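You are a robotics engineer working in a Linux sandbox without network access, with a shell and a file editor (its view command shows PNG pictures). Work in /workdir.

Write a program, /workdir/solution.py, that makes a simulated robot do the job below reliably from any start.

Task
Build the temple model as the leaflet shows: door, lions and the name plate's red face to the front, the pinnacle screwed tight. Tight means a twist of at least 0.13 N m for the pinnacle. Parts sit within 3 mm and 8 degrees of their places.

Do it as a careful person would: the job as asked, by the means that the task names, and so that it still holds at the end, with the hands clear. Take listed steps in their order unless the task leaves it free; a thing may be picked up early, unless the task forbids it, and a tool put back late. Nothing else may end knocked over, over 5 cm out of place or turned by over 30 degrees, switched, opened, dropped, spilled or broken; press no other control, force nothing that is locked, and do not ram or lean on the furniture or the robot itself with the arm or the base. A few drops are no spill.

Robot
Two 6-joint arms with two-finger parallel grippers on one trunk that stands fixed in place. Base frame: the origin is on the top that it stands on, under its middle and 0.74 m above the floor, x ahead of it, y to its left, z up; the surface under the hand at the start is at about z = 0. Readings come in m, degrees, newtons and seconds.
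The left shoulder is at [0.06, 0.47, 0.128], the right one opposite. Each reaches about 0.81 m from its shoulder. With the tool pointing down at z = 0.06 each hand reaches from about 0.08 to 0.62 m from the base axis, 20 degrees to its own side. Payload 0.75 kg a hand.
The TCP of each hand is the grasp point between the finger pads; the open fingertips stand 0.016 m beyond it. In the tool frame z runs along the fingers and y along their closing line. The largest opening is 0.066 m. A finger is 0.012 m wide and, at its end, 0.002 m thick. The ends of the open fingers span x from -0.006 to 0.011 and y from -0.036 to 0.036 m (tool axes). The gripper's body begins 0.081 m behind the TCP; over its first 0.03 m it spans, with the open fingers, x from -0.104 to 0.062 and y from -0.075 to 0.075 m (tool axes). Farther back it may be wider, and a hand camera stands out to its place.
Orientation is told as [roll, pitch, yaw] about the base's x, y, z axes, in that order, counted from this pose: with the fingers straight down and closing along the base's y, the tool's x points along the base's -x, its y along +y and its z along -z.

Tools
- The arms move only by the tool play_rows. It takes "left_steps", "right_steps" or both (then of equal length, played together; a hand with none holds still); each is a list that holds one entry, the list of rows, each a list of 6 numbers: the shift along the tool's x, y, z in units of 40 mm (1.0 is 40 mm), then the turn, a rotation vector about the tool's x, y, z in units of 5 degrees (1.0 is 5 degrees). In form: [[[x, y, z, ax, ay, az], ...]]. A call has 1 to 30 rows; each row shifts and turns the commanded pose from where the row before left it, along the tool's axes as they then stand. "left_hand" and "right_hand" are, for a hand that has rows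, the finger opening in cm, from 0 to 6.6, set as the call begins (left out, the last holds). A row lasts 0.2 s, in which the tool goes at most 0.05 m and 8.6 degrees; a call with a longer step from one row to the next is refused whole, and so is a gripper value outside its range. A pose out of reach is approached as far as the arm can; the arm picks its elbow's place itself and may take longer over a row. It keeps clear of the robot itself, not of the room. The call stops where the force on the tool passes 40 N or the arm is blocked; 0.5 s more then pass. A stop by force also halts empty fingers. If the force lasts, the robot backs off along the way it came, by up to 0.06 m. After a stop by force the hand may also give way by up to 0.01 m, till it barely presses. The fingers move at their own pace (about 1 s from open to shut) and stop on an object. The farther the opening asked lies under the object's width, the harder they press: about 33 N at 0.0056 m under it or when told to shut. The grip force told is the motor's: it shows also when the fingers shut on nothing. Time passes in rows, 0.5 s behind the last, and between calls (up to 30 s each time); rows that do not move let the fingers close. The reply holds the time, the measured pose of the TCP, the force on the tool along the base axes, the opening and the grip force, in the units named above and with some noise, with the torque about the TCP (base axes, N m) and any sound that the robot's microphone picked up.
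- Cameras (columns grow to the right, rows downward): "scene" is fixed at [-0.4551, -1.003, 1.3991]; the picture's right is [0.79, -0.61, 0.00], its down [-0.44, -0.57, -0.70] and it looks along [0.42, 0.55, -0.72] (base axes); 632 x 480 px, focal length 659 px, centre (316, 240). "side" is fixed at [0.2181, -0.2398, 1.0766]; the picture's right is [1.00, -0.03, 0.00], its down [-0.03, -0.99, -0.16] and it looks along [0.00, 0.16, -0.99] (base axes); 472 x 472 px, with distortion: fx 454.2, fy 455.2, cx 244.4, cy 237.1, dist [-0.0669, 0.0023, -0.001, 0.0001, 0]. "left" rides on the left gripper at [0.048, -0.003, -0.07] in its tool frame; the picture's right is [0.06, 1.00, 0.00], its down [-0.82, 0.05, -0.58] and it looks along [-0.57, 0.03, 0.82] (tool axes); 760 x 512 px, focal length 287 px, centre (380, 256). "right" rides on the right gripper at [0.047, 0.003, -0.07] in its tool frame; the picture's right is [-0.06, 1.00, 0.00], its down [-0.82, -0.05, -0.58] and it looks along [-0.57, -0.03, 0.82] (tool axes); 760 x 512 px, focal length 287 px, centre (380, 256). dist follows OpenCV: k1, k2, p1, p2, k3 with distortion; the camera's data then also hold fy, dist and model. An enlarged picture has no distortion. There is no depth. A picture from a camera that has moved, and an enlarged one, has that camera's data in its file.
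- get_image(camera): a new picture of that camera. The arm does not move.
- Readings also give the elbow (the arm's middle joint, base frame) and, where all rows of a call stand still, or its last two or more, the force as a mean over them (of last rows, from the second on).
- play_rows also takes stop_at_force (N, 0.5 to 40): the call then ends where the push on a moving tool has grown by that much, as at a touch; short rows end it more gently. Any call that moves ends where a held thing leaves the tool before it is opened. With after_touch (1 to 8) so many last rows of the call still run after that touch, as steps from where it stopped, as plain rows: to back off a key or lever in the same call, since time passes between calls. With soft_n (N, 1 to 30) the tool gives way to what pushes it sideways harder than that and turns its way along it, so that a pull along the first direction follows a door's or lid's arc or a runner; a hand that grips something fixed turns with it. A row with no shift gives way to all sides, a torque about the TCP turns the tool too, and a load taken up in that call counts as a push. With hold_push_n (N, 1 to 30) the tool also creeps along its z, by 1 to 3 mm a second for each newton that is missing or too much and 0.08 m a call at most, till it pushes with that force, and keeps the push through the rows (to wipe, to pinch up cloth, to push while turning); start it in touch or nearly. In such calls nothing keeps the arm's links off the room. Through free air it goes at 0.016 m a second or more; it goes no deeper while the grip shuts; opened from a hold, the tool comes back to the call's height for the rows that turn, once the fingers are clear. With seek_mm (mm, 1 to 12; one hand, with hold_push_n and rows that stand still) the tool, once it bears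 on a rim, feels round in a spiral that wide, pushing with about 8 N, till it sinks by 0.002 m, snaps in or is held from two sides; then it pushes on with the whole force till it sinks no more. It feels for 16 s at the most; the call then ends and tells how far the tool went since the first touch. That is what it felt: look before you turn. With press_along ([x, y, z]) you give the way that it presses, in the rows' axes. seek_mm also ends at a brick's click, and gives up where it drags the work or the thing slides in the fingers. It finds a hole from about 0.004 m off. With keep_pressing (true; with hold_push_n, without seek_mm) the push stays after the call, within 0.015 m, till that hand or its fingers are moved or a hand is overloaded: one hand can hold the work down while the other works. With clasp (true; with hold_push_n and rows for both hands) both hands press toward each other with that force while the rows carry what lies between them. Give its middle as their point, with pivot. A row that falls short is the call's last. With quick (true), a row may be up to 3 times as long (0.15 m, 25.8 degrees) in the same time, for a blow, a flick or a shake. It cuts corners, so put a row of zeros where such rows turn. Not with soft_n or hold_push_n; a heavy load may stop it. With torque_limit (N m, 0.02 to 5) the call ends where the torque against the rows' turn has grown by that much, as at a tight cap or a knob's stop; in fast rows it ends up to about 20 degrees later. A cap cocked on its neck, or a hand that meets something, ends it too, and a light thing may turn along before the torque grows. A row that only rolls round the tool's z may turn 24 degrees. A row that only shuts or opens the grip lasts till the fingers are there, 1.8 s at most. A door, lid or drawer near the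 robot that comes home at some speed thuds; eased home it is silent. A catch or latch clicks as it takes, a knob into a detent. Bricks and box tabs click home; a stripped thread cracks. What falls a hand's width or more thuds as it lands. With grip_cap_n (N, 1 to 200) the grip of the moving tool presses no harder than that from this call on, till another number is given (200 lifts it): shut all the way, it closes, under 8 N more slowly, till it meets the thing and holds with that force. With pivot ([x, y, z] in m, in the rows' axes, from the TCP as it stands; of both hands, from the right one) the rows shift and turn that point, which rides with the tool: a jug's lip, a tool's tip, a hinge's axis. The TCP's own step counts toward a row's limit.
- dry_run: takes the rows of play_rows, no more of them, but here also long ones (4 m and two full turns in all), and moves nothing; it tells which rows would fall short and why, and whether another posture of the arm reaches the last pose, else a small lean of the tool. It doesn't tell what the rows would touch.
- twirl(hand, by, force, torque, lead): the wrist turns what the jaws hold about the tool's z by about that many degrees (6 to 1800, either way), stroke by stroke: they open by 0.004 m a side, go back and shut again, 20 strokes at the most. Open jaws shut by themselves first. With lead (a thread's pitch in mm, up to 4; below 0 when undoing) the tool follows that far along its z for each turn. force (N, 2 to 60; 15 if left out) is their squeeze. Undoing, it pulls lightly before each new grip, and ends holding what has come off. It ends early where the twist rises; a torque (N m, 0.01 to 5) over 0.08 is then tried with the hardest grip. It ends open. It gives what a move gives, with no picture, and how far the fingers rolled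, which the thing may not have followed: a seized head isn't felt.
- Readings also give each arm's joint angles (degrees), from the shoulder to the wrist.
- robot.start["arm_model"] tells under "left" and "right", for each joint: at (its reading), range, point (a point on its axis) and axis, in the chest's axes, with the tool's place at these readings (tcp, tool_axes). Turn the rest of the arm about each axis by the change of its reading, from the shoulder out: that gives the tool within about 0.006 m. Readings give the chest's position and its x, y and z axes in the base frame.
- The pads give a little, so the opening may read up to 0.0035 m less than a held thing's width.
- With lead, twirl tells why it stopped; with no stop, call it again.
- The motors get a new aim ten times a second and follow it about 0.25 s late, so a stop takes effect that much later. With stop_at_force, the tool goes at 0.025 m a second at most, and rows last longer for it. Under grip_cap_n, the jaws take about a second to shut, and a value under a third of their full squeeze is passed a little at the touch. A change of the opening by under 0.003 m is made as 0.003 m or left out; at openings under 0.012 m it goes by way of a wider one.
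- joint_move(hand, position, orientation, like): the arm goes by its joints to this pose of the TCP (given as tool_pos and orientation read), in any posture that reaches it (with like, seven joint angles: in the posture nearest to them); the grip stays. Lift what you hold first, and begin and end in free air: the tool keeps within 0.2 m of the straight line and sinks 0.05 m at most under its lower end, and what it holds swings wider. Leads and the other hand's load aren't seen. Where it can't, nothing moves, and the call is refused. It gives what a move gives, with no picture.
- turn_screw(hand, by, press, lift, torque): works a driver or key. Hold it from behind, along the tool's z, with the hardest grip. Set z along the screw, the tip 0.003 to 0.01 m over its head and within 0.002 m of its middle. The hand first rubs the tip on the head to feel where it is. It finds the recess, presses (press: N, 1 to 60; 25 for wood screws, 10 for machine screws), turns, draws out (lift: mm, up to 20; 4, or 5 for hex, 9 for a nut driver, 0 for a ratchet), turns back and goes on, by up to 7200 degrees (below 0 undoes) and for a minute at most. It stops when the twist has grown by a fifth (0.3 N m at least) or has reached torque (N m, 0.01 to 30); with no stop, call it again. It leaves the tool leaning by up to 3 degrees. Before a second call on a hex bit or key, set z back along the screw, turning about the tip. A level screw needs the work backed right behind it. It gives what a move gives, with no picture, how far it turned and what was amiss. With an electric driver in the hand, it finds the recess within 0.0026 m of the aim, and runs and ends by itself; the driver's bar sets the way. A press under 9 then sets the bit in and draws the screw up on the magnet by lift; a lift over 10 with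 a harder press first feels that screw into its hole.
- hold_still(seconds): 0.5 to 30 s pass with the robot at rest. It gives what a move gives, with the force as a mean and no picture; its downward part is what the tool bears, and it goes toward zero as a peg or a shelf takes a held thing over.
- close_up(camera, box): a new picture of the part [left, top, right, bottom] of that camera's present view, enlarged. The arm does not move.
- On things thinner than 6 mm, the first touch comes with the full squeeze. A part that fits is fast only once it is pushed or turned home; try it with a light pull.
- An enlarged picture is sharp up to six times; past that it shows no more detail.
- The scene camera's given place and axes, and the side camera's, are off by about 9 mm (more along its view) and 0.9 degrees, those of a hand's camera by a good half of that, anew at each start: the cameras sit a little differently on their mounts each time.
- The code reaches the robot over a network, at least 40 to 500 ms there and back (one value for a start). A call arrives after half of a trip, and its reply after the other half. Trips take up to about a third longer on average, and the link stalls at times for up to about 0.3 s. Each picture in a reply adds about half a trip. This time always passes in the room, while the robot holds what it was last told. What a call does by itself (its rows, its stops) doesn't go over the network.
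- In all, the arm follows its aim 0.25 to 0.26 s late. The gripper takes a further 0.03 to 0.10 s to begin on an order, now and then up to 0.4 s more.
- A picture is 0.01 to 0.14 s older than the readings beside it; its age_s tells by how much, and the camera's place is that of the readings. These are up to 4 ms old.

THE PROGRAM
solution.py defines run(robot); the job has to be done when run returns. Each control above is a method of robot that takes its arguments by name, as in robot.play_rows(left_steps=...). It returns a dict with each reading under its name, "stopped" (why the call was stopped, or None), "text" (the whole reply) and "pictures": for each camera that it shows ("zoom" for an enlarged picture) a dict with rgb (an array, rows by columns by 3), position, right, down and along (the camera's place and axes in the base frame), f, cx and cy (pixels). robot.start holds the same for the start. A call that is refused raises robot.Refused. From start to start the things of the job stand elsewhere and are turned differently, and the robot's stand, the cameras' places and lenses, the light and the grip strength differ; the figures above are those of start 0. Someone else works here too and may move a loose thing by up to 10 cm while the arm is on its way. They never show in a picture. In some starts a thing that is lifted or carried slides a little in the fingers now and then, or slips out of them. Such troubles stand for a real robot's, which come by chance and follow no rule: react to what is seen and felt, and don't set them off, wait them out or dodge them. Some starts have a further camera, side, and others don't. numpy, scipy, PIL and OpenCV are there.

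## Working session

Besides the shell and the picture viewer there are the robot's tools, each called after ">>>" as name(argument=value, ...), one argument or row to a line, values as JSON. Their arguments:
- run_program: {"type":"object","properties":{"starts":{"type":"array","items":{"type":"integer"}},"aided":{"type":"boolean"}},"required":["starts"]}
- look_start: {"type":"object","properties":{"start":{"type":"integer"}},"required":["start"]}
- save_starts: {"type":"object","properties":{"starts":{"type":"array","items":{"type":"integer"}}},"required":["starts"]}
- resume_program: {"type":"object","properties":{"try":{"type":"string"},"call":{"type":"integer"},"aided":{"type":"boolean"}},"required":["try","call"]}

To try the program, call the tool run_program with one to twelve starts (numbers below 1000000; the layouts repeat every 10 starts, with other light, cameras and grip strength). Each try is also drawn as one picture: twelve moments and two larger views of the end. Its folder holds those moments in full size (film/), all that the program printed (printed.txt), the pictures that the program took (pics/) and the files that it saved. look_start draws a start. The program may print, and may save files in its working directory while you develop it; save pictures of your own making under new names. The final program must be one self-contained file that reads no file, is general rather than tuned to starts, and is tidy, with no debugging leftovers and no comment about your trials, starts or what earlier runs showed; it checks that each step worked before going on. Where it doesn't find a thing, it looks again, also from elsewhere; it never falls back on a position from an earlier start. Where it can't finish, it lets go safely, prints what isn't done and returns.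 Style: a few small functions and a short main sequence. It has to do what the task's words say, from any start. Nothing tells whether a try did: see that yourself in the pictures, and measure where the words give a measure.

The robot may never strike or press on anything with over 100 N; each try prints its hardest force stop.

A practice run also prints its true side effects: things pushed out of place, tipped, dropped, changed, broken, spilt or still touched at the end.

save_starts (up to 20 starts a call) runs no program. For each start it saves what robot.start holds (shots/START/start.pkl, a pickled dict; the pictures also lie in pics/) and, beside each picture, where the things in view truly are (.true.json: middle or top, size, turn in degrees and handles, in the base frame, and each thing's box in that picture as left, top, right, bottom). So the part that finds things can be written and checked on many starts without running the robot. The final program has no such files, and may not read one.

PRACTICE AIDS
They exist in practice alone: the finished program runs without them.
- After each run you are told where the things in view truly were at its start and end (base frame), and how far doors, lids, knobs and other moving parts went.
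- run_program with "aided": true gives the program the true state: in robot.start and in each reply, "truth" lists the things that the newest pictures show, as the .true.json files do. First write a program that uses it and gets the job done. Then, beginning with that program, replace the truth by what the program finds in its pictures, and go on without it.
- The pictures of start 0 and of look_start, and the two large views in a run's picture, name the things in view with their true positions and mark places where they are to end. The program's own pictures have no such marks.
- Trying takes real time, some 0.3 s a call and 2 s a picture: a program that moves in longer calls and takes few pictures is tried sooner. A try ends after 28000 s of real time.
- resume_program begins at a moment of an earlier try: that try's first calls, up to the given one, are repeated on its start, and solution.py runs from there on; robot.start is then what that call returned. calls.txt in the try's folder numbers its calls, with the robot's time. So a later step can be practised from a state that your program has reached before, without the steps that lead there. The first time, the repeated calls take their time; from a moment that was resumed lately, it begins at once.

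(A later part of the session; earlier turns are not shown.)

```bash
cd /workdir/dev; cat src/g_plan.py src/i_work.py; cat main_dev.py drop_test.py plate_test.py res.py why.py cases.py drops.py lib.py d1.py
```

```text
# ---------------------------------------------------------------- planning

SIGHT = rot([0, -12 * DEG, 0])
Move = collections.namedtuple('Move', 'arm rock grasp width goal direct')
LEANS = np.array([5, 10, 17, 25, 35, 44, 52, 60, 70, 90, 107])


def grasps_of(kind):
    """Tool poses in the part's frame, and the part's width at each. The pinnacle's axis is kept on the tool's."""
    rows = []
    for point, angles, width in kind.grips:
        for angle, lean in itertools.product(angles, np.r_[0, LEANS, -LEANS] * DEG):
            R = rot(UP * angle * DEG) @ DOWN @ rot([0, lean, 0])
            pads = PADS * (kind is not PINNACLE or abs(lean) > 20 * DEG, 1, 1)
            rows.append((pose(point + UP * 2.5 * abs(np.sin(2 * lean)) - R @ pads, R), width))
    return rows


def backed(T, distance):
    return T @ pose((0, 0, -distance))


def standoff(kind):
    """How far the hand backs off from a grasp to be clear of the part."""
    return kind.shape.size[2] - kind.grips[0][0][2] + 28


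def held_solid(kind, T):
    return Solid(apply(T, kind.hull.points))


class Moves:
    """The cost of holding a part at each of some poses, for each arm and grasp; the room is consulted on demand."""

    def __init__(self, scene, body, grasps, poses, rise=25):
        self.scene, self.body, self.poses, self.rise = scene, body, np.array(poses), rise
        self.grasps, self.widths = map(np.array, zip(*grasps))
        lean = np.arccos(np.clip(-self.poses[:, 2, :3] @ self.grasps[:, :3, 2].T, -1, 1)) / DEG
        p, g = np.nonzero(lean < 62)
        self.cost = np.full((2, *lean.shape), np.inf)
        self.cost[:, p, g] = [self.strain(arm, self.poses[p] @ self.grasps[g]) for arm in scene.arms]
        self.cost += (lean / 30) ** 2 + norm(self.grasps[:, :3] @ np.r_[PADS, 1] - body.kind.grips[0][0], axis=1) / 40
        self.known = np.isinf(self.cost)
        self.clouds = [scene.obstacles(arm, [body], alone=True) for arm in scene.arms]

    def stations(self, arm, tools):
        return [arm.solve(T) for T in (tools, lifted(tools, self.rise), backed(tools, standoff(self.body.kind)))]

    def strain(self, arm, tools):
        at, above, near = self.stations(arm, tools)
        leap = np.maximum(np.abs(above - at), np.abs(near - at)).max(-1) > 40 * DEG
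        return np.where(leap, np.inf, arm.chain.strain(at) + (arm.chain.strain(above) + arm.chain.strain(near)) / 4)

    def confirm(self, a, p, g):
        """Adds the cost of coming near other things; True if that was known before."""
        if self.known[a, p, g]:
            return True
        arm, cloud, width, kind = self.scene.arms[a], self.clouds[a], self.widths[g], self.body.kind
        at, above, near = self.stations(arm, self.poses[p] @ self.grasps[g])
        own = apply(self.poses[p], kind.shape.cloud)
        tight = clearance(arm, at, width + 10, np.vstack([cloud, np.c_[own, np.zeros(len(own))]]))
        around = min(clearance(arm, q, width + 12, cloud[cloud[:, 2] > self.poses[p][2, 3] + 8], floor=False) for q in (at, above, near))
        self.cost[a, p, g] += np.inf if min(tight, around) < 0.5 else max(0, 8 - around) / 4
        self.known[a, p, g] = True
        return False

    def best(self):
        """The arm, pose and grasp of least cost, or None."""
        while np.isfinite(self.cost.min()):
            index = np.unravel_index(self.cost.argmin(), self.cost.shape)
            if self.confirm(*index):
                return index
        return None


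def free_spots(scene, body, around, radius):
    """Places on the table with room for the part and for the fingers."""
    grid = np.mgrid[-radius:radius + 1:30, -radius:radius + 1:30].reshape(2, -1).T + around[:2]
    grid = grid[(grid[:, 0] > 70) & (grid[:, 0] < 600) & (np.abs(grid[:, 1]) < 520)]
    cloud = np.vstack([scene.obstacles(arm, [body], alone=True)[::3] for arm in scene.arms])
    cloud = cloud[cloud[:, 2] - cloud[:, 3] < 120]
    room = np.array([(norm(cloud[:, :2] - spot, axis=1) - cloud[:, 3]).min() for spot in grid])
    return grid[room > min(norm(body.shape.size[:2]) / 2 + 22, room.max() - 10)]


def table_poses(scene, body, rests):
    """Poses in which the part may be left on the table for a while."""
    spots = free_spots(scene, body, np.array([280, np.clip(body.T[1, 3], -300, 100)]), 245)
    spots = spots[norm(spots - (body.T[:2, 3] + scene.base.T[:2, 3]) / 2, axis=1).argsort()][:120:min(4, len(spots) // 30 + 1)]
    return [flat(*spot, 0, turn * DEG) @ T for spot in spots for T in rests for turn in range(0, body.kind.period(T), 30)]


def spare_grasps(scene, body):
    """A few grasps for which there is room: from any side, and on flat faces also with the very fingertips."""
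    rows, clear = [], []
    for point, angles, width in body.kind.spare:
        for angle, lean, shallow in itertools.product(angles, range(0, 360, 15), {0, (width / 2 - 2) * (angles is not ROUND)}):
            R = rot(UP * angle * DEG) @ DOWN @ rot([0, lean * DEG, 0])
            rows.append((backed(pose(point - R @ PADS, R), shallow), width))
    here = Moves(scene, body, rows, [body.T])
    for _, _, g in itertools.islice(iter(here.best, None), 16):
        clear.append(rows[g])
        here.cost[..., norm(here.grasps[:, :3, :3] - rows[g][0][:3, :3], axis=(1, 2)) < 0.1] = np.inf
    return clear


def plan_move(scene, body, goals, seated, spare):
    """The next move: to a goal, or to a stopover from which a goal is in reach. The fingers may rock the plate as they shut."""
    angles = np.array([0, 7, -7, 14, -14] if body.kind is PLATE else [0])
    rocks, grasps = [swung(21 * UP, angle * DEG) for angle in angles], grasps_of(body.kind) + spare
    here = Moves(scene, body, grasps, body.T @ rocks)
    via = Moves(scene, body, grasps, table_poses(scene, body, body.kind.rests[:1 if seated else 5]))
    there = Moves(scene, body, grasps, goals, body.kind.goes_in + 22 if seated else 25)
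    here.cost += np.abs(angles)[:, None] / 5
    there.cost[..., len(grasps) - len(spare):] += np.inf if seated else 1
    while True:
        last = there.cost.min(1)
        onward = via.cost + last[:, None]
        detour = via.cost + onward.min((0, 2))[:, None] + 4
        total = here.cost.min(1) + np.minimum(last, detour.min(1))
        a, g = b, h = np.unravel_index(total.argmin(), total.shape)
        if np.isinf(total[a, g]):
            return None
        legs = [(here, a, here.cost[a, :, g].argmin(), g)]
        if detour[a, :, g].min() < last[a, g]:
            spot = detour[a, :, g].argmin()
            b, h = np.unravel_index(onward[:, spot].argmin(), total.shape)
            legs += [(via, a, spot, g), (via, b, spot, h)]
        legs.append((there, b, there.cost[b, :, h].argmin(), h))
        if all(moves.confirm(*index) for moves, *index in legs):
            moves, _, goal, _ = legs[1]
            return Move(scene.arms[a], rocks[legs[0][2]], *grasps[g], moves.poses[goal], seated and moves is there)


def plan_pinch(scene, body):
    """A move that takes the plate, which lies flat, by its long edges and near one end."""
    grasps = []
    for side, end, angle, lean in itertools.product((1, -1), (26, -26), (0, 180), np.arange(-32, 33, 8) * DEG):
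        R = np.array([[0, 0, side], [side, 0, 0], [0, 1, 0]]) @ rot(UP * angle * DEG) @ DOWN @ rot([0, lean, 0])
        grasps.append((pose((side * (0.7 + 7 * abs(np.sin(lean))), end, 15) - R @ (PADS + 5 * UP), R), 30))
    best = Moves(scene, body, grasps, [body.T]).best()
    return best and Move(scene.arms[best[0]], np.eye(4), *grasps[best[2]], None, False)


def plan_hand_over(scene, giver, seat):
    """A pose in the air at which each hand leans toward its own side, and the move that takes the plate from there."""
    a, held, plate = scene.arms.index(giver), inv(giver.load.T), Body(PLATE.shape, seat, PLATE)
    poses = table_poses(scene, plate, [lifted(swung(0 * UP, tilt * DEG), 120) for tilt in (45, -45)])
    poses = [T for T in poses if (T @ held)[1, 2] * np.sign(giver.chain.shoulder[1]) < -0.4]
    grasps = [(T, width) for T, width in grasps_of(PLATE) if (np.sign(held[1, 3]) * T[1, 2:] * (1, -1) >= (0, 25)).all()]
    there, offered = Moves(scene, plate, grasps, [seat], 30), Moves(scene, plate, [(held, 30)], poses)
    taken = Moves(scene, plate, grasps, poses)
    while True:
        total = offered.cost[a] + taken.cost[1 - a] + there.cost[1 - a]
        p, g = np.unravel_index(total.argmin(), total.shape)
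        if np.isinf(total[p, g]):
            raise Trouble("the name plate can't be handed over")
        if there.confirm(1 - a, 0, g) and offered.confirm(a, p, 0) and taken.confirm(1 - a, p, g):
            return poses[p], Move(scene.other(giver), np.eye(4), *grasps[g], seat, True)


def hoisted(arm, q, height, pull, ahead):
    """The posture with the tool at least this high and this far ahead, drawn toward the shoulder as far as that takes."""
    T = arm.tool(q)
    inward = unit((arm.chain.shoulder - T[:3, 3]) * (1, 1, 0))
    T = pose(np.maximum(0, (ahead - T[0, 3], 0, height - T[2, 3]))) @ T
    options = arm.solve(np.array([pose(inward * d) @ T for d in range(pull, pull + 200, 15)]))
    easy = (arm.chain.strain(options) < 2.5) & (np.abs(options - q).max(1) < 90 * DEG)
    return options[easy.argmax()] if easy.any() else q - (0, (height - arm.tool(q)[2, 3] > 0) * 12 * DEG, 0, 0, 0, 0)


def plan_route(scene, arm, goal):
    """Postures that lead to the goal over and around all things, or None."""
    cloud, load = scene.obstacles(arm), arm.load and held_solid(arm.load.kind, arm.load.T)
    ends = [(arm.tool(q)[:3, 3], clearance(arm, q, arm.width, cloud, load)) for q in (arm.q, goal)]

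    def is_free(q, berth):
        at = arm.tool(q)[:3, 3]
        need = min(berth, *[room - 3 + 0.15 * norm(at - end) for end, room in ends])
        return clearance(arm, q, arm.width, cloud, load, need) >= need

    hangs = 16 if load is None else max(16, load.points[:, 2].max())
    detours = sorted(itertools.product(range(60, 341, 40), (0, 70, 140), (0, 130)), key=sum)
    for berth, (height, pull, ahead) in itertools.product((25, 8), detours):
        path = [arm.q, *[hoisted(arm, q, height + hangs, pull, ahead) for q in (arm.q, goal)], goal]
        trial = [q for a, b in zip(path, path[1:]) for q in np.linspace(a, b, int(norm((b - a) * (5, 5, 4, 2, 2, 1)) * 5) + 2)[1:]]
        if all(is_free(trial[k], berth) for k in spread(len(trial)).argsort()[::-1]):
            return path[1:]
    return None


def viewpoints(arm, target, distance, lowest=35, count=600):
    """Postures in which the camera has the target before it, clear of the fingers, and where the camera then is."""
    angles = RANDOM.uniform((-180, 90 + lowest, -180), (180, 178, 180), (count, 3))
    R = Rotation.from_euler('ZYZ', angles, degrees=True).as_matrix()
    eyes = target - R[:, :, 2] * RANDOM.uniform(distance, 1.4 * distance, (count, 1))
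    T = np.tile(np.eye(4), (count, 1, 1))
    T[:, :3, :3] = R @ SIGHT.T
    T[:, :3, 3] = eyes - T[:, :3, :3] @ arm.eye[:3, 3]
    q = arm.solve(T)
    usable = (arm.chain.strain(q) < 3) & (T[:, 2, 2] < -0.3)
    return q[usable], eyes[usable]


# ---------------------------------------------------------------- moving about and looking

PARKED = {'left': pose((300, 540, 260), DOWN), 'right': pose((300, -540, 260), DOWN)}


def go(scene, arm, goal, alone=True):
    """Takes the arm to a posture; the other arm, if it is empty, first gets out of the way."""
    if alone and not scene.other(arm).load:
        park(scene, scene.other(arm))
    for _ in range(3):
        if not arm.synced:
            arm.sync()
        path = plan_route(scene, arm, goal)
        if path is None:
            raise Trouble('no free way for the %s arm' % arm.hand)
        if arm.follow(path):
            return
    raise Trouble('the %s arm is held up on its way' % arm.hand)


def park(scene, arm):
    if norm(gap(PARKED[arm.hand], arm.tool())[:3]) > 80:
        go(scene, arm, arm.solve(PARKED[arm.hand]), alone=False)


def visible_share(scene, arm, q, body):
    eye, tool = arm.camera(q)[:3, 3], arm.tool(q)
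    points = apply(body.T, visible_edges(body.shape, apply(inv(body.T), eye), body.shape.reach / 6)[0])
    return 1 - hidden(eye, points, scene.around(body) + [Body(shape, tool @ T) for shape, T in arm.riders()]).mean()


def by_nearness(scene, point):
    return sorted(scene.arms, key=lambda arm: norm(point - arm.chain.shoulder) + norm(point - arm.tool()[:3, 3]))


def face(scene, arm, body, distance, liking=None, lowest=35):
    """Takes the arm where its camera sees the body well; liking gives each posture and eye a further cost."""
    q, eyes = viewpoints(arm, body.middle, distance, lowest, 2000)
    cost = arm.chain.strain(q) / 2 + norm((q - arm.q) * (1.5, 1.5, 1.5, 1, 1, 0.7), axis=1) + (liking(q, eyes) if liking else 0)
    cloud = scene.obstacles(arm, alone=True)
    for share, k in itertools.product((0.65, 0.35), cost.argsort()[:150]):
        if clearance(arm, q[k], arm.width, cloud) > 35 and visible_share(scene, arm, q[k], body) > share:
            go(scene, arm, q[k])
            return True
    return False


def measure(scene, view, body, radius, turn):
    """The body as the picture has it, up to so many mm and degrees from where it is thought to be; None if it isn't there."""
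    screens, covariance = scene.around(body), doubt(2, 2, lever=body.T[:3, 3] - body.middle)
    seen = Body(body.shape, body.T, body.kind)
    if refit([view], seen, screens, covariance, 0) > 0.66:
        return seen
    slack = np.clip(body.shape.reach / 25, 1.2, 2.5)
    poses = turns_of(body.T, range(-turn, turn + 1, 3) if body.kind.turns or not body.upright else [0])
    before = [other for other in screens if norm(view.local(other.middle)) < norm(view.local(body.middle)) and other.placed]
    score, seen.T = search([view], body.shape, poses, grid(radius, slack), slack, before)
    match = refit([view], seen, screens, covariance, 6)
    return seen if match > 0.45 and score + match > 1.1 else None


def learn(scene, view, body, seen):
    scene.sightings.append(Sighting(view, seen, scene.around(body), body))
    scene.adjust()
    view.refresh()


def sight(scene, arm, body, radius, turn=0):
    """Takes a picture of a thing and learns from it, if it is there. If the base has moved, so has all that is on it."""
    view = arm.snap(body.points, min(radius + 4, 16))
    seen = measure(scene, view, body, radius, turn)
    if seen is None:
        return False
    shift = flat(*seen.middle[:2], 0, yaw_of(seen.T @ inv(body.T))) @ pose(-body.middle * (1, 1, 0))
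    if norm(apply(shift, body.points) - body.points, axis=1).max() > (1.5 if body is scene.base else 2.5):
        for thing in [body] + [thing for thing in scene.things if thing.placed and body is scene.base]:
            scene.move(thing, shift @ thing.T, inv(thing.prior) + doubt((3, 3, 0), (0, 0, 2)))
    learn(scene, view, body, seen)
    return True
import sys
sys.path.insert(0,'/workdir/dev')
exec(open('/workdir/dev/lib.py').read()); exec(open('/workdir/dev/harness.py').read())
def run(robot):
    robot=Counted(robot)
    try:
        scene=Scene([Arm(robot,h) for h in('left','right')])
        survey(scene); checkpoint(scene,'survey')
        for k,(kind,seat) in enumerate(STEPS):
            put_in(scene,kind,seat); checkpoint(scene,f'step {k} {kind.name}')
        screw_tight(scene); log('DONE')
    except Exception:
        import traceback; log(traceback.format_exc()); checkpoint(scene,'failed')
    clear_hands(scene)
import sys
sys.path.insert(0,'/workdir/dev')
exec(open('/workdir/dev/lib.py').read()); exec(open('/workdir/dev/harness.py').read())
CHANCE={'name plate':0.5,'stair':0.5,'lion':0.4,'stupa':0.35}; DEFAULT=0.35
RNG=np.random.default_rng(int(os.getcwd().encode().hex()[-8:],16)+int(time.time()*1000)%100000)
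DROP={'arm':False,'at':None}
_take=take
def take(scene,body,move):
    r=_take(scene,body,move)
    if r and DROP['arm']: DROP.update(arm=False,at=NOW[0]+RNG.uniform(0.3,6))
    return r
_play1=Arm.play
def _drop(a,aims,**k):
    if a.load and DROP['at'] is not None and not k:
        n=max(0,int((DROP['at']-NOW[0])/0.2))
        if n<len(aims):
            DROP['at']=None
            if n: _play1(a,aims[:n])
            kind=a.load.kind; low=apply(held_pose(a),kind.shape.points)[:,2].min()
            tilt=RNG.normal(size=3)*(6,14,0)*DEG*(low>25 and kind.shape.size[0]<60)
            if tilt.any(): _play1(a,[a.command(a.solve(a.tool()@pose(PADS,rot(tilt))@pose(-PADS)),0)]*2)
            log('FORCED',kind.name,held_pose(a)[:3,3].round(),'low',round(low),'tilt',(tilt/DEG).round())
            load,a.load=a.load,None
            _play1(a,(list(aims[n:n+3])+[aims[-1]]*3)[:3],**{a.hand+'_hand':min(6.6,a.width/10+0.6)})
            _play1(a,[a.aim]*4); a.grip(0); a.load=load
            return _play1(a,[a.aim])
    return _play1(a,aims,**k)
Arm.play=_drop
def run(robot):
    robot=Counted(robot)
    try:
        scene=Scene([Arm(robot,h) for h in('left','right')])
        survey(scene); checkpoint(scene,'survey')
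        for k,(kind,seat) in enumerate(STEPS):
            DROP.update(arm=RNG.random()<CHANCE.get(kind.name,DEFAULT),at=None); n=N[0]; armed=DROP['arm']
            try:
                put_in(scene,kind,seat); log('STEP OK',kind.name,armed,N[0]-n)
            except Trouble as t:
                log('STEP FAILED',kind.name,armed,N[0]-n,t); checkpoint(scene,'failed')
                if k>5: raise
                scene.lost.clear()
                for arm in scene.arms: empty_hand(scene,arm)
                for b in scene.things:
                    if b.kind is kind and not b.placed and not b.upright and kind in (LION,STUPA) and k in (1,3): b.placed=True; break
            checkpoint(scene,f'step {k} {kind.name}')
        DROP.update(arm=False,at=None)
        screw_tight(scene); log('DONE')
    except Exception:
        import traceback; log(traceback.format_exc()); checkpoint(scene,'failed')
    clear_hands(scene)
import sys
sys.path.insert(0,'/workdir/dev')
exec(open('/workdir/dev/lib.py').read()); exec(open('/workdir/dev/harness.py').read())
ERR=[0]; _ins=insert
def insert(scene,arm,*a):
    arm.load.T=arm.load.taken=arm.load.T@flat(0,ERR[0]); ERR[0]=0; return _ins(scene,arm,*a)
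def run(robot):
    robot=Counted(robot)
    try:
        scene=Scene([Arm(robot,h) for h in('left','right')])
        survey(scene); checkpoint(scene,'survey')
        kind,seat=STEPS[5]
        for e in (0,1.5,-1.5,0,0):
            ERR[0]=e; log('ERR',e)
            put_in(scene,kind,seat); checkpoint(scene,f'step 5 {kind.name}')
            log('TRUTH',tru('name plate','temple base',robot=robot))
            b=next(b for b in scene.things if b.kind is PLATE); b.placed=False; b.views=[]
        log('DONE')
    except Exception:
        import traceback; log(traceback.format_exc()); checkpoint(scene,'failed')
    clear_hands(scene)
import sys
# res.py RUN_DIR CALL FIRST LAST : writes a dev solution that goes on from a checkpoint
d,call,first,last=sys.argv[1:5]
open('/workdir/solution.py','w').write(f'''import sys
sys.path.insert(0,'/workdir/dev')
exec(open('/workdir/dev/lib.py').read()); exec(open('/workdir/dev/harness.py').read())
def run(robot):
    robot=Counted(robot)
    try:
        scene=restore('/workdir/runs/{d}/ck_{call}.pkl',robot)
        for k,(kind,seat) in list(enumerate(STEPS))[{first}:{last}+1]:
            put_in(scene,kind,seat); checkpoint(scene,f'step {{k}} {{kind.name}}')
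        if {last}>13: screw_tight(scene)
        log('DONE')
    except Exception:
        import traceback; log(traceback.format_exc()); checkpoint(scene,'failed')
''')
exec(open('/workdir/dev/d1.py').read()); exec(open('/workdir/dev/cases.py').read())
for d,n,name in CASES:
    if 'plate' in name: continue
    S=load(f'/workdir/runs/{d}/ck_{n}.pkl')
    bs=[b for b in S.things if b.kind.name==name and not b.upright]
    if not bs: continue
    b=min(bs,key=lambda b:(b.placed,norm(b.middle-S.base.middle))); b.T=b.kind.like_rest(b.T); t=time.time()
    try:
        m=next_move(S,b,STEPS[0][1]); r=(m.arm.hand,'pads',apply(m.grasp,PADS).round(),'w',m.width,'lean',round(np.arccos(-(b.T@m.grasp)[2,2])/DEG),desc(b.kind,m.goal))
    except Trouble as e: r=e
    print(d,name,desc(b.kind,b.T),r,round(time.time()-t,1))
CASES=[('028_start60',207,'stupa'),('028_start62',231,'lion'),('028_start62',469,'ground storey'),('028_start63',374,'stupa'),('028_start63',433,'stupa'),('028_start63',695,'middle storey'),('028_start65',126,'stair'),('028_start65',176,'lion'),('028_start65',413,'name plate'),('028_start66',118,'stair'),('028_start66',402,'name plate'),('028_start67',490,'ground storey')]
import sys,re,glob
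for d in sorted(glob.glob(f'/workdir/runs/{sys.argv[1]}*')):
    print('==',d[-11:]); last=None
    for l in open(d+'/log.txt'):
        n=(l.split()+[''])[0][1:]; l=re.sub(r'^\[[^\]]*\] *','',l.strip()); l=re.sub(r' +',' ',l).replace('[ ','[').replace('.]',']').replace('. ',' ')
        if l.startswith('FORCED'): print(' ',n,re.sub(r' tilt.*','',l))
        elif l.startswith('LOOKED_FOR'):
            m=re.search(r'found (.*) truth (.*)',l); tr=eval(m[2]); f=[float(x) for x in re.findall(r'-?\d+',m[1])]
            t=min(tr,key=lambda t:abs(t[1][0]*1000-f[0])+abs(t[1][1]*1000-f[1])) if tr else None
            print('    ',n,'found',m[1],'| true',t and ([round(x*1000) for x in t[1]],round(t[2]+90),t[3]))
        elif l.startswith('STEP FAILED') or (l.startswith('STEP OK') and 'True' in l): print('    ',n,l[:60])
        elif l.startswith('PRINT') and 'slipped' not in l and l!=last: print('    ',n,l[6:]); last=l
        elif l.startswith('STOPPED') and 'left the tool' not in l: print('    ',n,l[:90])
# dev helpers: loads all the source parts into this namespace
import glob as _g, os, pickle, sys, time, json
for _f in sorted(_g.glob('/workdir/dev/src/*.py')):
    exec(compile(open(_f).read(), _f, 'exec'))
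from mont import mont
np.set_printoptions(precision=2,suppress=True,linewidth=170)
def draw(view,bodies,screens=(),spacing=3,col=(0,255,0),scale=1):
    im=np.ascontiguousarray(view.rgb.astype(np.uint8))
    if scale!=1: im=cv2.resize(im,None,fx=scale,fy=scale,interpolation=cv2.INTER_CUBIC if scale>1 else cv2.INTER_AREA)
    for b in bodies:
        _,px,_=outline(view,b,[o for o in list(bodies)+list(screens) if o is not b],spacing/scale)
        for u,v in (px+0.5)*scale-0.5: im[int(round(v)):int(round(v))+2,int(round(u))]=col
    return im
import sys,os
os.makedirs('/tmp/w',exist_ok=True); os.chdir('/tmp/w'); sys.path.insert(0,'/workdir/dev')
exec(open('/workdir/dev/lib.py').read()); exec(open('/workdir/dev/harness.py').read())
print=builtins.print
class NoRobot: pass
def load(path):
    import re
    return restore(path,NoRobot())
```

```bash
cd /workdir/dev; cat src/j_survey.py src/h_stray.py
```

```text
# ---------------------------------------------------------------- surveying the table

FLOOR = np.mgrid[30:700:5, -650:651:5, 0:1].reshape(3, -1).T.astype(float)
BAND = ([0, 0, 380, 256], [380, 0, 760, 256])
LOOSE = [LARGE_ROOF, MIDDLE_ROOF, SMALL_ROOF, GROUND, MIDDLE, TOP, STAIR, STUPA, STUPA, BLOCK, PLATE, LION, LION, PINNACLE, RING]


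def covered(arm, q, points):
    """Which points show well in the part of the picture that the fingers leave free."""
    T = arm.camera(q)
    local = apply(inv(T), points)
    across, down = (local[:, :2] / np.maximum(local[:, 2:], 1)).T
    steep = (T[2, 3] - points[:, 2]) / norm(local, axis=1) > 0.62
    return steep & (np.abs(across) < 1.15) & (down > -0.8) & (down < -0.3) & (norm(local, axis=1) * local[:, 2] < 450 ** 2)


def survey_postures(scene, arm, cells):
    """A short round of postures from which each cell is seen twice."""
    cells = cells[RANDOM.permutation(len(cells))[:400]] + 20 * UP
    q = np.vstack([viewpoints(arm, cell, 280, 50, 60)[0] for cell in cells[:150]])
    cloud = scene.obstacles(arm, alone=True)
    q = np.array([p for p in RANDOM.permutation(q)[:500] if arm.tool(p)[0, 3] > 120 and clearance(arm, p, OPEN, cloud, enough=50) >= 50])
    cover, need, chosen = np.array([covered(arm, p, cells) for p in q]), np.ones(len(cells)), []
    while len(q) and len(chosen) < 8 and (cover @ need).max() > 0.02 * len(cells):
        best = (cover @ need).argmax()
        need = np.where(cover[best], (need == 1) * 0.4, need)
        cover[norm(q - q[best], axis=1) < 0.3] = False
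        chosen.append(q[best])
    while chosen:
        yield chosen.pop(norm(np.array(chosen) - arm.q, axis=1).argmin())


def look_over(scene, cells):
    """Pictures of these cells of the table, each arm taking those on its side."""
    views = []
    for arm in sorted(scene.arms, key=lambda arm: abs(arm.tool()[1, 3])):
        own = cells[cells[:, 1] * np.sign(arm.chain.shoulder[1]) > -90]
        if len(own) > 0.3 * len(cells):
            for q in survey_postures(scene, arm, own):
                go(scene, arm, q)
                views += [arm.picture(half) for half in BAND]
    return views


def table_chroma(views):
    samples = [view.rgb[tuple(view.project(FLOOR[::31][view.sees(FLOOR[::31], view.blind)]).astype(int).T[::-1])] for view in views]
    hues = chroma(np.vstack(samples))
    return np.median(hues[norm(hues - np.median(hues, axis=0), axis=1) < 0.1], axis=0)


def pin_down(views, kind, rests, centre, known):
    """The best score and pose of a part that rests near a place in one of these ways."""
    slack, radius = max(2, kind.shape.reach / 16), max(16, 0.35 * kind.shape.reach)
    views = clearest(views, centre + kind.shape.points * 0.6, known, 5)
    if not views:
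        return 0, None
    step = 1.6 * slack / norm(kind.shape.size[:2] / 2) / DEG
    poses = [flat(*centre, yaw * DEG) @ rest for rest in rests for yaw in np.arange(0, kind.period(rest), step)]
    poses = [T for T in poses if kind is not LEAFLET or T[:3, 0] @ centre > 0]
    score, T = search(views, kind.shape, poses, grid(radius, slack), slack, known)
    for finer in (0.5,) if slack < 7 else (1, 0.5, 0.25):
        ways = (0, 90, 180, 270) if kind.grips and kind.turns == 1 and T[2, 2] > 0.99 else (0,)
        poses = turns_of(T, np.add.outer(ways, np.linspace(-2, 2, 5) * step * finer).ravel())
        score, T = search(views, kind.shape, poses, grid(4, 0.8) * slack * finer, slack * finer, known)
    return score, T


def find(scene, views, kind):
    """The best score and pose of a part among the likely places."""
    blocks = [body for body in scene.things if body.kind is BLOCK and kind is PLATE]
    trials = [([pose(5 * UP)], block.T[:3, 3], scene.around(block)) for block in blocks]
    places = list(itertools.islice(likely_places(views, kind, FLOOR, scene.things), 6))
    ways = [kind.rests[:1]] + [kind.rests[1:]] * bool(kind.grips and kind.rests[1:])
    trials += [(rests, place, scene.things) for rests in ways for place in places]
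    best = 0, None
    for trial in trials:
        best = max(best, pin_down(views, kind, *trial), key=lambda found: found[0])
        if best[0] > (1.2 if kind is LEAFLET else 0.88 if kind is PLATE else 0.97):
            break
    return best


def ledges(scene, near, radius):
    """The places round a point on which a part may lie: the table and the upward faces of things."""
    cells = [FLOOR]
    for body in scene.things:
        rows = body.shape.faces
        cells.append(apply(body.T, rows[(rows[:, 3:6] @ body.T[2, :3] > 0.7) & (spread(len(rows)) < rows[:, 6] / 25), :3]))
    cells = np.vstack(cells)
    cells = cells[norm(cells[:, :2] - near[:2], axis=1).argsort()[:int(radius ** 2 / 7)]]
    return cells[np.max([body.shape.depth(apply(inv(body.T), cells + UP)) for body in scene.things], axis=0) < 0]


def inspect(scene, kind, T, earlier=()):
    """Looks closely and from two sides at where a part may be; if it is there, it is added to the scene."""
    guess, views = scene.add(kind, T), list(earlier)

    def liking(_, eyes):
        ways = unit(eyes - guess.middle)
        breadth = np.abs(ways @ T[:3, :3]) @ (kind.shape.size.min() / kind.shape.size)
        return sum(12 * np.maximum(0.5, ways @ unit(view.T[:3, 3] - guess.middle)) for view in views) - 15 * np.minimum(breadth, 0.7)

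    try:
        for arm in np.repeat(by_nearness(scene, guess.middle), 2):
            if len(views) < len(earlier) + 2 and face(scene, arm, guess, 105 + kind.shape.reach, liking):
                views.append(arm.snap(guess.points, 28))
    finally:
        scene.things.remove(guess)
    poses = [stirred(np.tile(T, (15000, 1, 1)), kind.shape, 4, 0.25), strewn(kind, ledges(scene, guess.middle, 30), 30000)]
    score, guess.T = hunt(views, kind, np.vstack(poses), scene.things)
    if kind is PLATE and guess.T[2, 2] < -0.5:
        guess.T = guess.T @ FRONTS[PLATE][2][2]
    covariance = doubt(2, 3, lever=guess.T[:3, 3] - guess.middle)
    if score > 0.6 and score + refit(views, guess, scene.things, covariance, 10, 0.8) > 1.3:
        return scene.add(kind, guess.T, views=views)
    return None


def look_for(scene, kind, near):
    """Adds a part to the scene, looking first round a place and then ever wider."""
    decoys = []
    for radius in (130, 260, 2000):
        cells = FLOOR[norm(FLOOR[:, :2] - near[:2], axis=1).argsort()[:radius ** 2 // 8]]
        views = look_over(scene, cells)
        places = [(place, 40) for place in itertools.islice(likely_places(views, kind, cells, scene.things), radius // 200 + 3)]
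        for place, reach in [(near, 130)] + places + [(near, 70)]:
            score, T = hunt(views, kind, strewn(kind, ledges(scene, place, reach), 750 * reach), scene.things + decoys)
            if score > 0.72:
                body = inspect(scene, kind, T)
                if body:
                    return body
                decoys.append(Body(kind.shape, T))
    raise Trouble('the %s is nowhere to be seen' % kind.name)


def find_lost(scene):
    found = []
    while scene.lost:
        found.append(look_for(scene, *scene.lost[0]))
        del scene.lost[0]
    return found


def find_again(scene, body, *views):
    """Inspects a part that isn't as it was thought to be; what isn't there any more is noted as lost."""
    scene.things.remove(body)
    scene.lost.append((body.kind, body.middle))
    found = inspect(scene, body.kind, body.T, views)
    if found is None:
        raise Trouble('the %s is not where it was' % body.kind.name)
    scene.lost.pop()
    return found


def front_evidence(scene, body, turns):
    """For each turn of the part, how much its front looks like the front rather than like another side; 0 if it wasn't seen."""
    points, colour, _ = FRONTS[body.kind]
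    sums = np.zeros((len(turns), 2))
    for view in body.views:
        seen = Body(body.shape, body.T)
        if not view.sees(body.middle[None], view.blind)[0] or fit([view], seen, scene.around(body), doubt(2, 1)) < 0.35:
            continue
        window = Window(view, seen.points, 0.5, ())
        for k, T in enumerate(seen.T @ turns):
            where, slant = apply(T, points), unit(view.T[:3, 3] - seen.middle) @ -T[:3, 0]
            if slant > 0.4 and view.sees(where, scene.around(body)).all():
                sums[k] += slant * window.read(window.colours, colour, where, np.zeros((1, 3)))[:, 0]
    return (sums[:, 0] - 0.33 * sums[:, 1]) / (sums[:, 1] + 0.1)


def find_front(scene, body):
    """Turns the body in the scene so that its front is the marked side; looks at more sides till that is plain."""
    turns = np.array([turn for turn in FRONTS[body.kind][2] if turn[2, 2] > 0 or body.lies_flat])
    for attempt in range(6):
        evidence = front_evidence(scene, body, turns)
        best, second = (-evidence).argsort()[:2]
        if evidence[best] - evidence[second] > 0.17:
            return scene.move(body, body.T @ turns[best], inv(body.prior))
        outward = -(body.T @ turns[[best, second]])[:, :3, 0]
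        arm = [arm for arm in by_nearness(scene, body.middle) if not arm.load][-(attempt % 3 == 2)]
        if face(scene, arm, body, 150, lambda q, eyes: -15 * np.minimum(0.65, (unit(eyes - body.middle) @ outward.T).max(1)),
                0 if body.lies_flat else 35):
            body.views.append(arm.snap(body.points, 20))
    raise Trouble("the front of the %s can't be made out" % body.kind.name)


# ---------------------------------------------------------------- calibrating the arms on the base

def see_fingers(scene, arm):
    """Finds the camera's place on the hand from where the fingertips show."""
    tips = Body(fingertips(arm.width), arm.tool())
    view = arm.snap(apply(tips.T, tips.shape.edges[:, :3]), 14)
    view.blind = []
    tips.T = search([view], tips.shape, [arm.tool(view.q)], grid(22, 1.5, 3), 1.5)[1]
    if fit([view], tips, [], doubt(3, 0.4, lever=tips.T[:3, 3] - view.T[:3, 3]), 2) < 0.66:
        return False
    scene.sightings.append(Sighting(view, tips, [], None))
    scene.adjust()
    return True


def see_base(scene, arm, spread):
    """Finds the base in a picture whose camera may be off by so many degrees, and learns from it."""
    base = scene.base
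    view = arm.snap(base.points, 25)
    known = any(sighting.landmark for sighting in scene.sightings)
    poses = turns_of(base.T, range(-6, 7, 3) if known else range(0, 360, 6))
    T = search([view], base.shape, poses, grid(14 * spread, 5), 5)[1]
    poses = [nudged(T, np.r_[0, 0, 0, turn]) for turn in RANDOM.normal(size=(10 * spread, 3)) * spread / 2 * DEG]
    seen = Body(base.shape, search([view], base.shape, [T] + poses, grid(12, 3, 3), 3)[1])
    if refit([view], seen, [], doubt(5, 2), 12, 0.68) < 0.6:
        return False
    if not known:
        base.T = base.expected = flat(*seen.T[:2, 3], 0, yaw_of(seen.T))
    scene.sightings.append(Sighting(view, seen, [], base))
    scene.adjust(3)
    return True


def calibrate(scene, arm):
    """Looks at the fingertips, and at the base from several very different postures."""
    postures, fingers_seen, count = [arm.q], False, 0
    for _ in range(14):
        face(scene, arm, scene.base, 210,
             lambda q, eyes: -5 * np.minimum(1.2, norm((q[:, None] - postures)[..., 3:] * (1.5, 1.5, 1), axis=2).min(1)))
        postures.append(arm.q)
        fingers_seen = fingers_seen or see_fingers(scene, arm)
        count += see_base(scene, arm, 5 if count < 2 else 2)
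        if count >= 5 and fingers_seen:
            return
    raise Trouble("the %s arm's camera can't make out the base" % arm.hand)


def learn_from(scene, views, body):
    """Improves the calibration by all views that show a thing."""
    for view in views:
        view.refresh()
        seen = view.sees(body.middle[None], view.blind)[0] and measure(scene, view, body, 6, 0)
        if seen:
            learn(scene, view, body, seen)
    for view in views:
        view.refresh()


def survey(scene):
    """Finds the base, calibrates both arms on it, and finds the leaflet and all parts."""
    views = look_over(scene, FLOOR)
    for arm in scene.arms:
        arm.table = table_chroma([view for view in views if view.arm is arm])
    for _ in range(3):
        place = next(likely_places(views, BASE, FLOOR[::3], []), None)
        if place is not None:
            break
        views += look_over(scene, FLOOR)
    else:
        raise Trouble('the base is nowhere to be seen')
    scene.base = scene.add(BASE, pose(place), doubt((30, 30, 0.05), (0.02, 0.02, 10)))
    for arm in sorted(scene.arms, key=lambda arm: abs(arm.tool()[1, 3])):
        calibrate(scene, arm)
    learn_from(scene, views, scene.base)
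    for kind in [LEAFLET] + LOOSE:
        score, T = find(scene, views, kind)
        if score < 0.8 and not kind.grips:
            views += look_over(scene, FLOOR)
            score, T = find(scene, views, kind)
        if score >= 0.8:
            learn_from(scene, views * (kind in TOWER[:6]), scene.add(kind, T, views=views))
        elif kind is LEAFLET:
            raise Trouble('the leaflet is nowhere to be seen')
        elif kind.grips:
            scene.lost.append((kind, (scene.base.T if T is None else T)[:3, 3]))
    scene.unseen = []
    find_lost(scene)


# ---------------------------------------------------------------- searching for a part that may lie anyhow

BEARINGS = Rotation.from_euler('yz', np.c_[np.arccos(np.linspace(-0.995, 0.995, 200)), 2 * np.pi * spread(200)]).apply(UP)
EDGE_COUNT, FACE_COUNT = 48, 24


@functools.lru_cache(None)
def aspects(shape):
    """What shows from each bearing: points a little along the edges, points on them, points on faces; and the faces' colours."""
    points, colours = [], []
    for eye in shape.middle + 250 * BEARINGS:
        edges = np.hstack(visible_edges(shape, eye, shape.reach / 16))
        edges, faces = (rows[np.linspace(0, len(rows) - 1, n).astype(int)]
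                        for rows, n in ((edges, EDGE_COUNT), (visible_faces(shape, eye, 70), FACE_COUNT)))
        points.append(np.vstack([edges[:, :3] + edges[:, 3:], edges[:, :3], faces[:, :3]]))
        colours.append(faces[:, 7])
    return np.array(points, np.float32), np.array(colours, int)


class Backdrop(Window):
    """A window in which the known things hide what is behind them, and in which their own edges and colours count for little."""

    def __init__(self, view, points, slack, known):
        super().__init__(view, points, slack, ())
        v, u = np.indices(self.free.shape).reshape(2, -1)
        rays = np.c_[((np.c_[u, v] + 0.5) / self.zoom - 0.5 + self.low - view.centre) / view.f, np.ones(len(u))]
        depth, colour, drawn = np.full(len(u), 1e4), np.full(len(u), -1), np.zeros_like(self.free)
        for body in known:
            back = inv(body.T) @ view.T
            ways = unit(rays) @ back[:3, :3].T
            for solid in body.shape.solids:
                entry = solid.entry(back[:3, 3], ways)
                colour[entry < depth], depth = DARK if solid.colour is None else solid.colour, np.minimum(depth, entry)
            pixels = self.pixels(outline(view, body, known, 1 / self.zoom)[0]) + 0.5
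            drawn[tuple(np.clip(pixels.astype(int)[:, ::-1], 0, np.array(drawn.shape) - 1).T)] = 1
        self.depth = (depth / norm(rays, axis=1) + 2 * slack).reshape(drawn.shape) * self.free
        self.maps = np.vstack([self.edges * (1 - 0.7 * cv2.dilate(drawn, np.ones((3, 3)))),
                               self.colours - 0.5 * self.colours[colour, v, u].reshape(drawn.shape)])
        del self.edges, self.colours

    def rate(self, shape, poses):
        """For each pose, the edge and colour evidence and the shares of the points that show."""
        sums, (points, colours) = np.zeros((2, 2, len(poses))), aspects(shape)
        middles = poses[:, :3, :3] @ shape.middle + poses[:, :3, 3]
        inside = np.flatnonzero(self.view.sees(middles, []))
        for some in np.array_split(inside, len(inside) // 2000 + 1):
            k = (np.einsum('nij,ni->nj', poses[some, :3, :3], self.view.T[:3, 3] - middles[some]) @ BEARINGS.T).argmax(1)
            T = (inv(self.view.T) @ poses[some]).astype(np.float32)
            x, y, z = (T[:, :3, :3] @ points[k].transpose(0, 2, 1) + T[:, :3, 3:]).transpose(1, 0, 2)
            u, v = (a / np.maximum(z, 1) * np.float32(self.view.f * self.zoom) + np.float32(b)
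                    for a, b in zip((x, y), (self.view.centre - self.low + 0.5) * self.zoom))
            du, dv = (a[:, :EDGE_COUNT] - a[:, EDGE_COUNT:-FACE_COUNT] for a in (u, v))
            layers = np.c_[np.round(np.arctan2(du, -dv) / np.pi * BINS).astype(int) % BINS, BINS + colours[k]]
            v, u = (np.clip(a[:, EDGE_COUNT:], 0, size - 1).astype(int) for a, size in zip((v, u), self.depth.shape))
            shown = z[:, EDGE_COUNT:] < self.depth[v, u]
            sums[..., some] = [[a[:, part].mean(1) for a in (self.maps[layers, v, u] * shown, shown)]
                               for part in (slice(EDGE_COUNT), slice(EDGE_COUNT, None))]
        return sums


def stirred(poses, shape, shifts, turns):
    """The poses, each shifted and turned about the shape's middle at random."""
    moves = np.tile(np.eye(4), (len(poses), 1, 1))
    moves[:, :3, :3] = Rotation.from_rotvec(RANDOM.normal(size=(len(poses), 3)) * turns).as_matrix()
    poses = poses @ pose(shape.middle) @ moves @ pose(-shape.middle)
    poses[:, :3, 3] += RANDOM.normal(size=(len(poses), 3)) * shifts
    return poses


def strewn(kind, cells, count):
    """Poses in which the part may have come to lie on these cells: half in one of its rests, half anyhow."""
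    rests = np.array(kind.rests)[RANDOM.integers(len(kind.rests), size=count // 2), :3, :3]
    spins = Rotation.from_rotvec(np.outer(RANDOM.uniform(0, 2 * np.pi, len(rests)), UP)).as_matrix()
    poses = np.tile(np.eye(4), (2 * len(rests), 1, 1))
    poses[:, :3, :3] = np.vstack([spins @ rests, Rotation.from_quat(RANDOM.normal(size=(len(rests), 4))).as_matrix()])
    lowest = kind.hull.points[(poses[:, 2, :3].astype(np.float32) @ kind.hull.points.T.astype(np.float32)).argmin(1)]
    foot, middle = np.einsum('nij,nj->ni', poses[:, :3, :3], lowest), poses[:, :3, :3] @ kind.shape.middle
    foot[:len(rests), :2] = middle[:len(rests), :2]
    poses[:, :3, 3] = cells[RANDOM.integers(len(cells), size=len(poses))] - foot
    return poses


def sunk(kind, poses, known):
    """Whether, in each pose, the part would reach into the table or into a thing that stands higher than the pockets."""
    tips = np.unique(kind.hull.points[(BEARINGS[::8] @ kind.hull.points.T).argmax(1)], axis=0)
    tips = tips + 4 * unit(kind.shape.middle - tips)
    points = (tips @ poses[:, :3, :3].transpose(0, 2, 1) + poses[:, None, :3, 3]).reshape(-1, 3) + 2.5 * UP
    inside = points[:, 2] < 0
    for body in known:
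        near = np.flatnonzero((points[:, 2] > PLATE_TOP) & (norm(points - body.middle, axis=1) < body.shape.reach))
        inside[near] |= body.shape.depth(apply(inv(body.T), points[near])) > 0
    return inside.reshape(len(poses), -1).any(1)


def hunt(views, kind, poses, known):
    """The best score and pose that some of these poses lead to; the field is halved and refined round by round."""
    shape = kind.shape
    flips = [pose(shape.middle, R) @ pose(-shape.middle) for R in Rotation.create_group('D4').as_matrix()]
    coarse = np.clip(shape.reach / 8, 2.5, 6)
    for level, slack in enumerate((coarse, coarse / 2, coarse / 3.3)):
        middles = poses[:, :3, :3] @ shape.middle + poses[:, :3, 3]
        span = box(*zip(middles.min(0) - shape.reach - 2 * slack, middles.max(0) + shape.reach + 2 * slack)).points
        windows = [Backdrop(view, span, slack, known) for view in clearest(views, middles[::len(poses) // 300 + 1], known, 10)]

        def rate(trials):
            sums = sum((window.rate(shape, trials) for window in windows), np.zeros((2, 2, len(trials))))
            edges, colours = sums[:, 0] / (sums[:, 1] + 0.3)
            return 2 * edges + 0.5 * colours + 2 * np.minimum(0, colours - 0.2)

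        score = rate(poses)
        for count in 1024 >> 3 * level + np.arange(3):
            seeds = poses[score.argsort()[::-1][:count]]
            trials = np.repeat(seeds, 8192 // count // (level + 1), axis=0)
            step = slack * RANDOM.uniform(0.2, 1.2, (len(trials), 1))
            trials = trials @ np.array(flips)[RANDOM.integers(8, size=len(trials)) * (RANDOM.random(len(trials)) < 0.25)]
            trials = np.concatenate([seeds[:, None], stirred(trials, shape, step, 1.3 * step / shape.reach).reshape(len(seeds), -1, 4, 4)], 1)
            scores = (rate(trials.reshape(-1, 4, 4)) - 0.3 * sunk(kind, trials.reshape(-1, 4, 4), known)).reshape(len(seeds), -1)
            poses, score = trials[np.arange(len(seeds)), scores.argmax(1)], scores.max(1)
    return score.max(), poses[score.argmax()]
```

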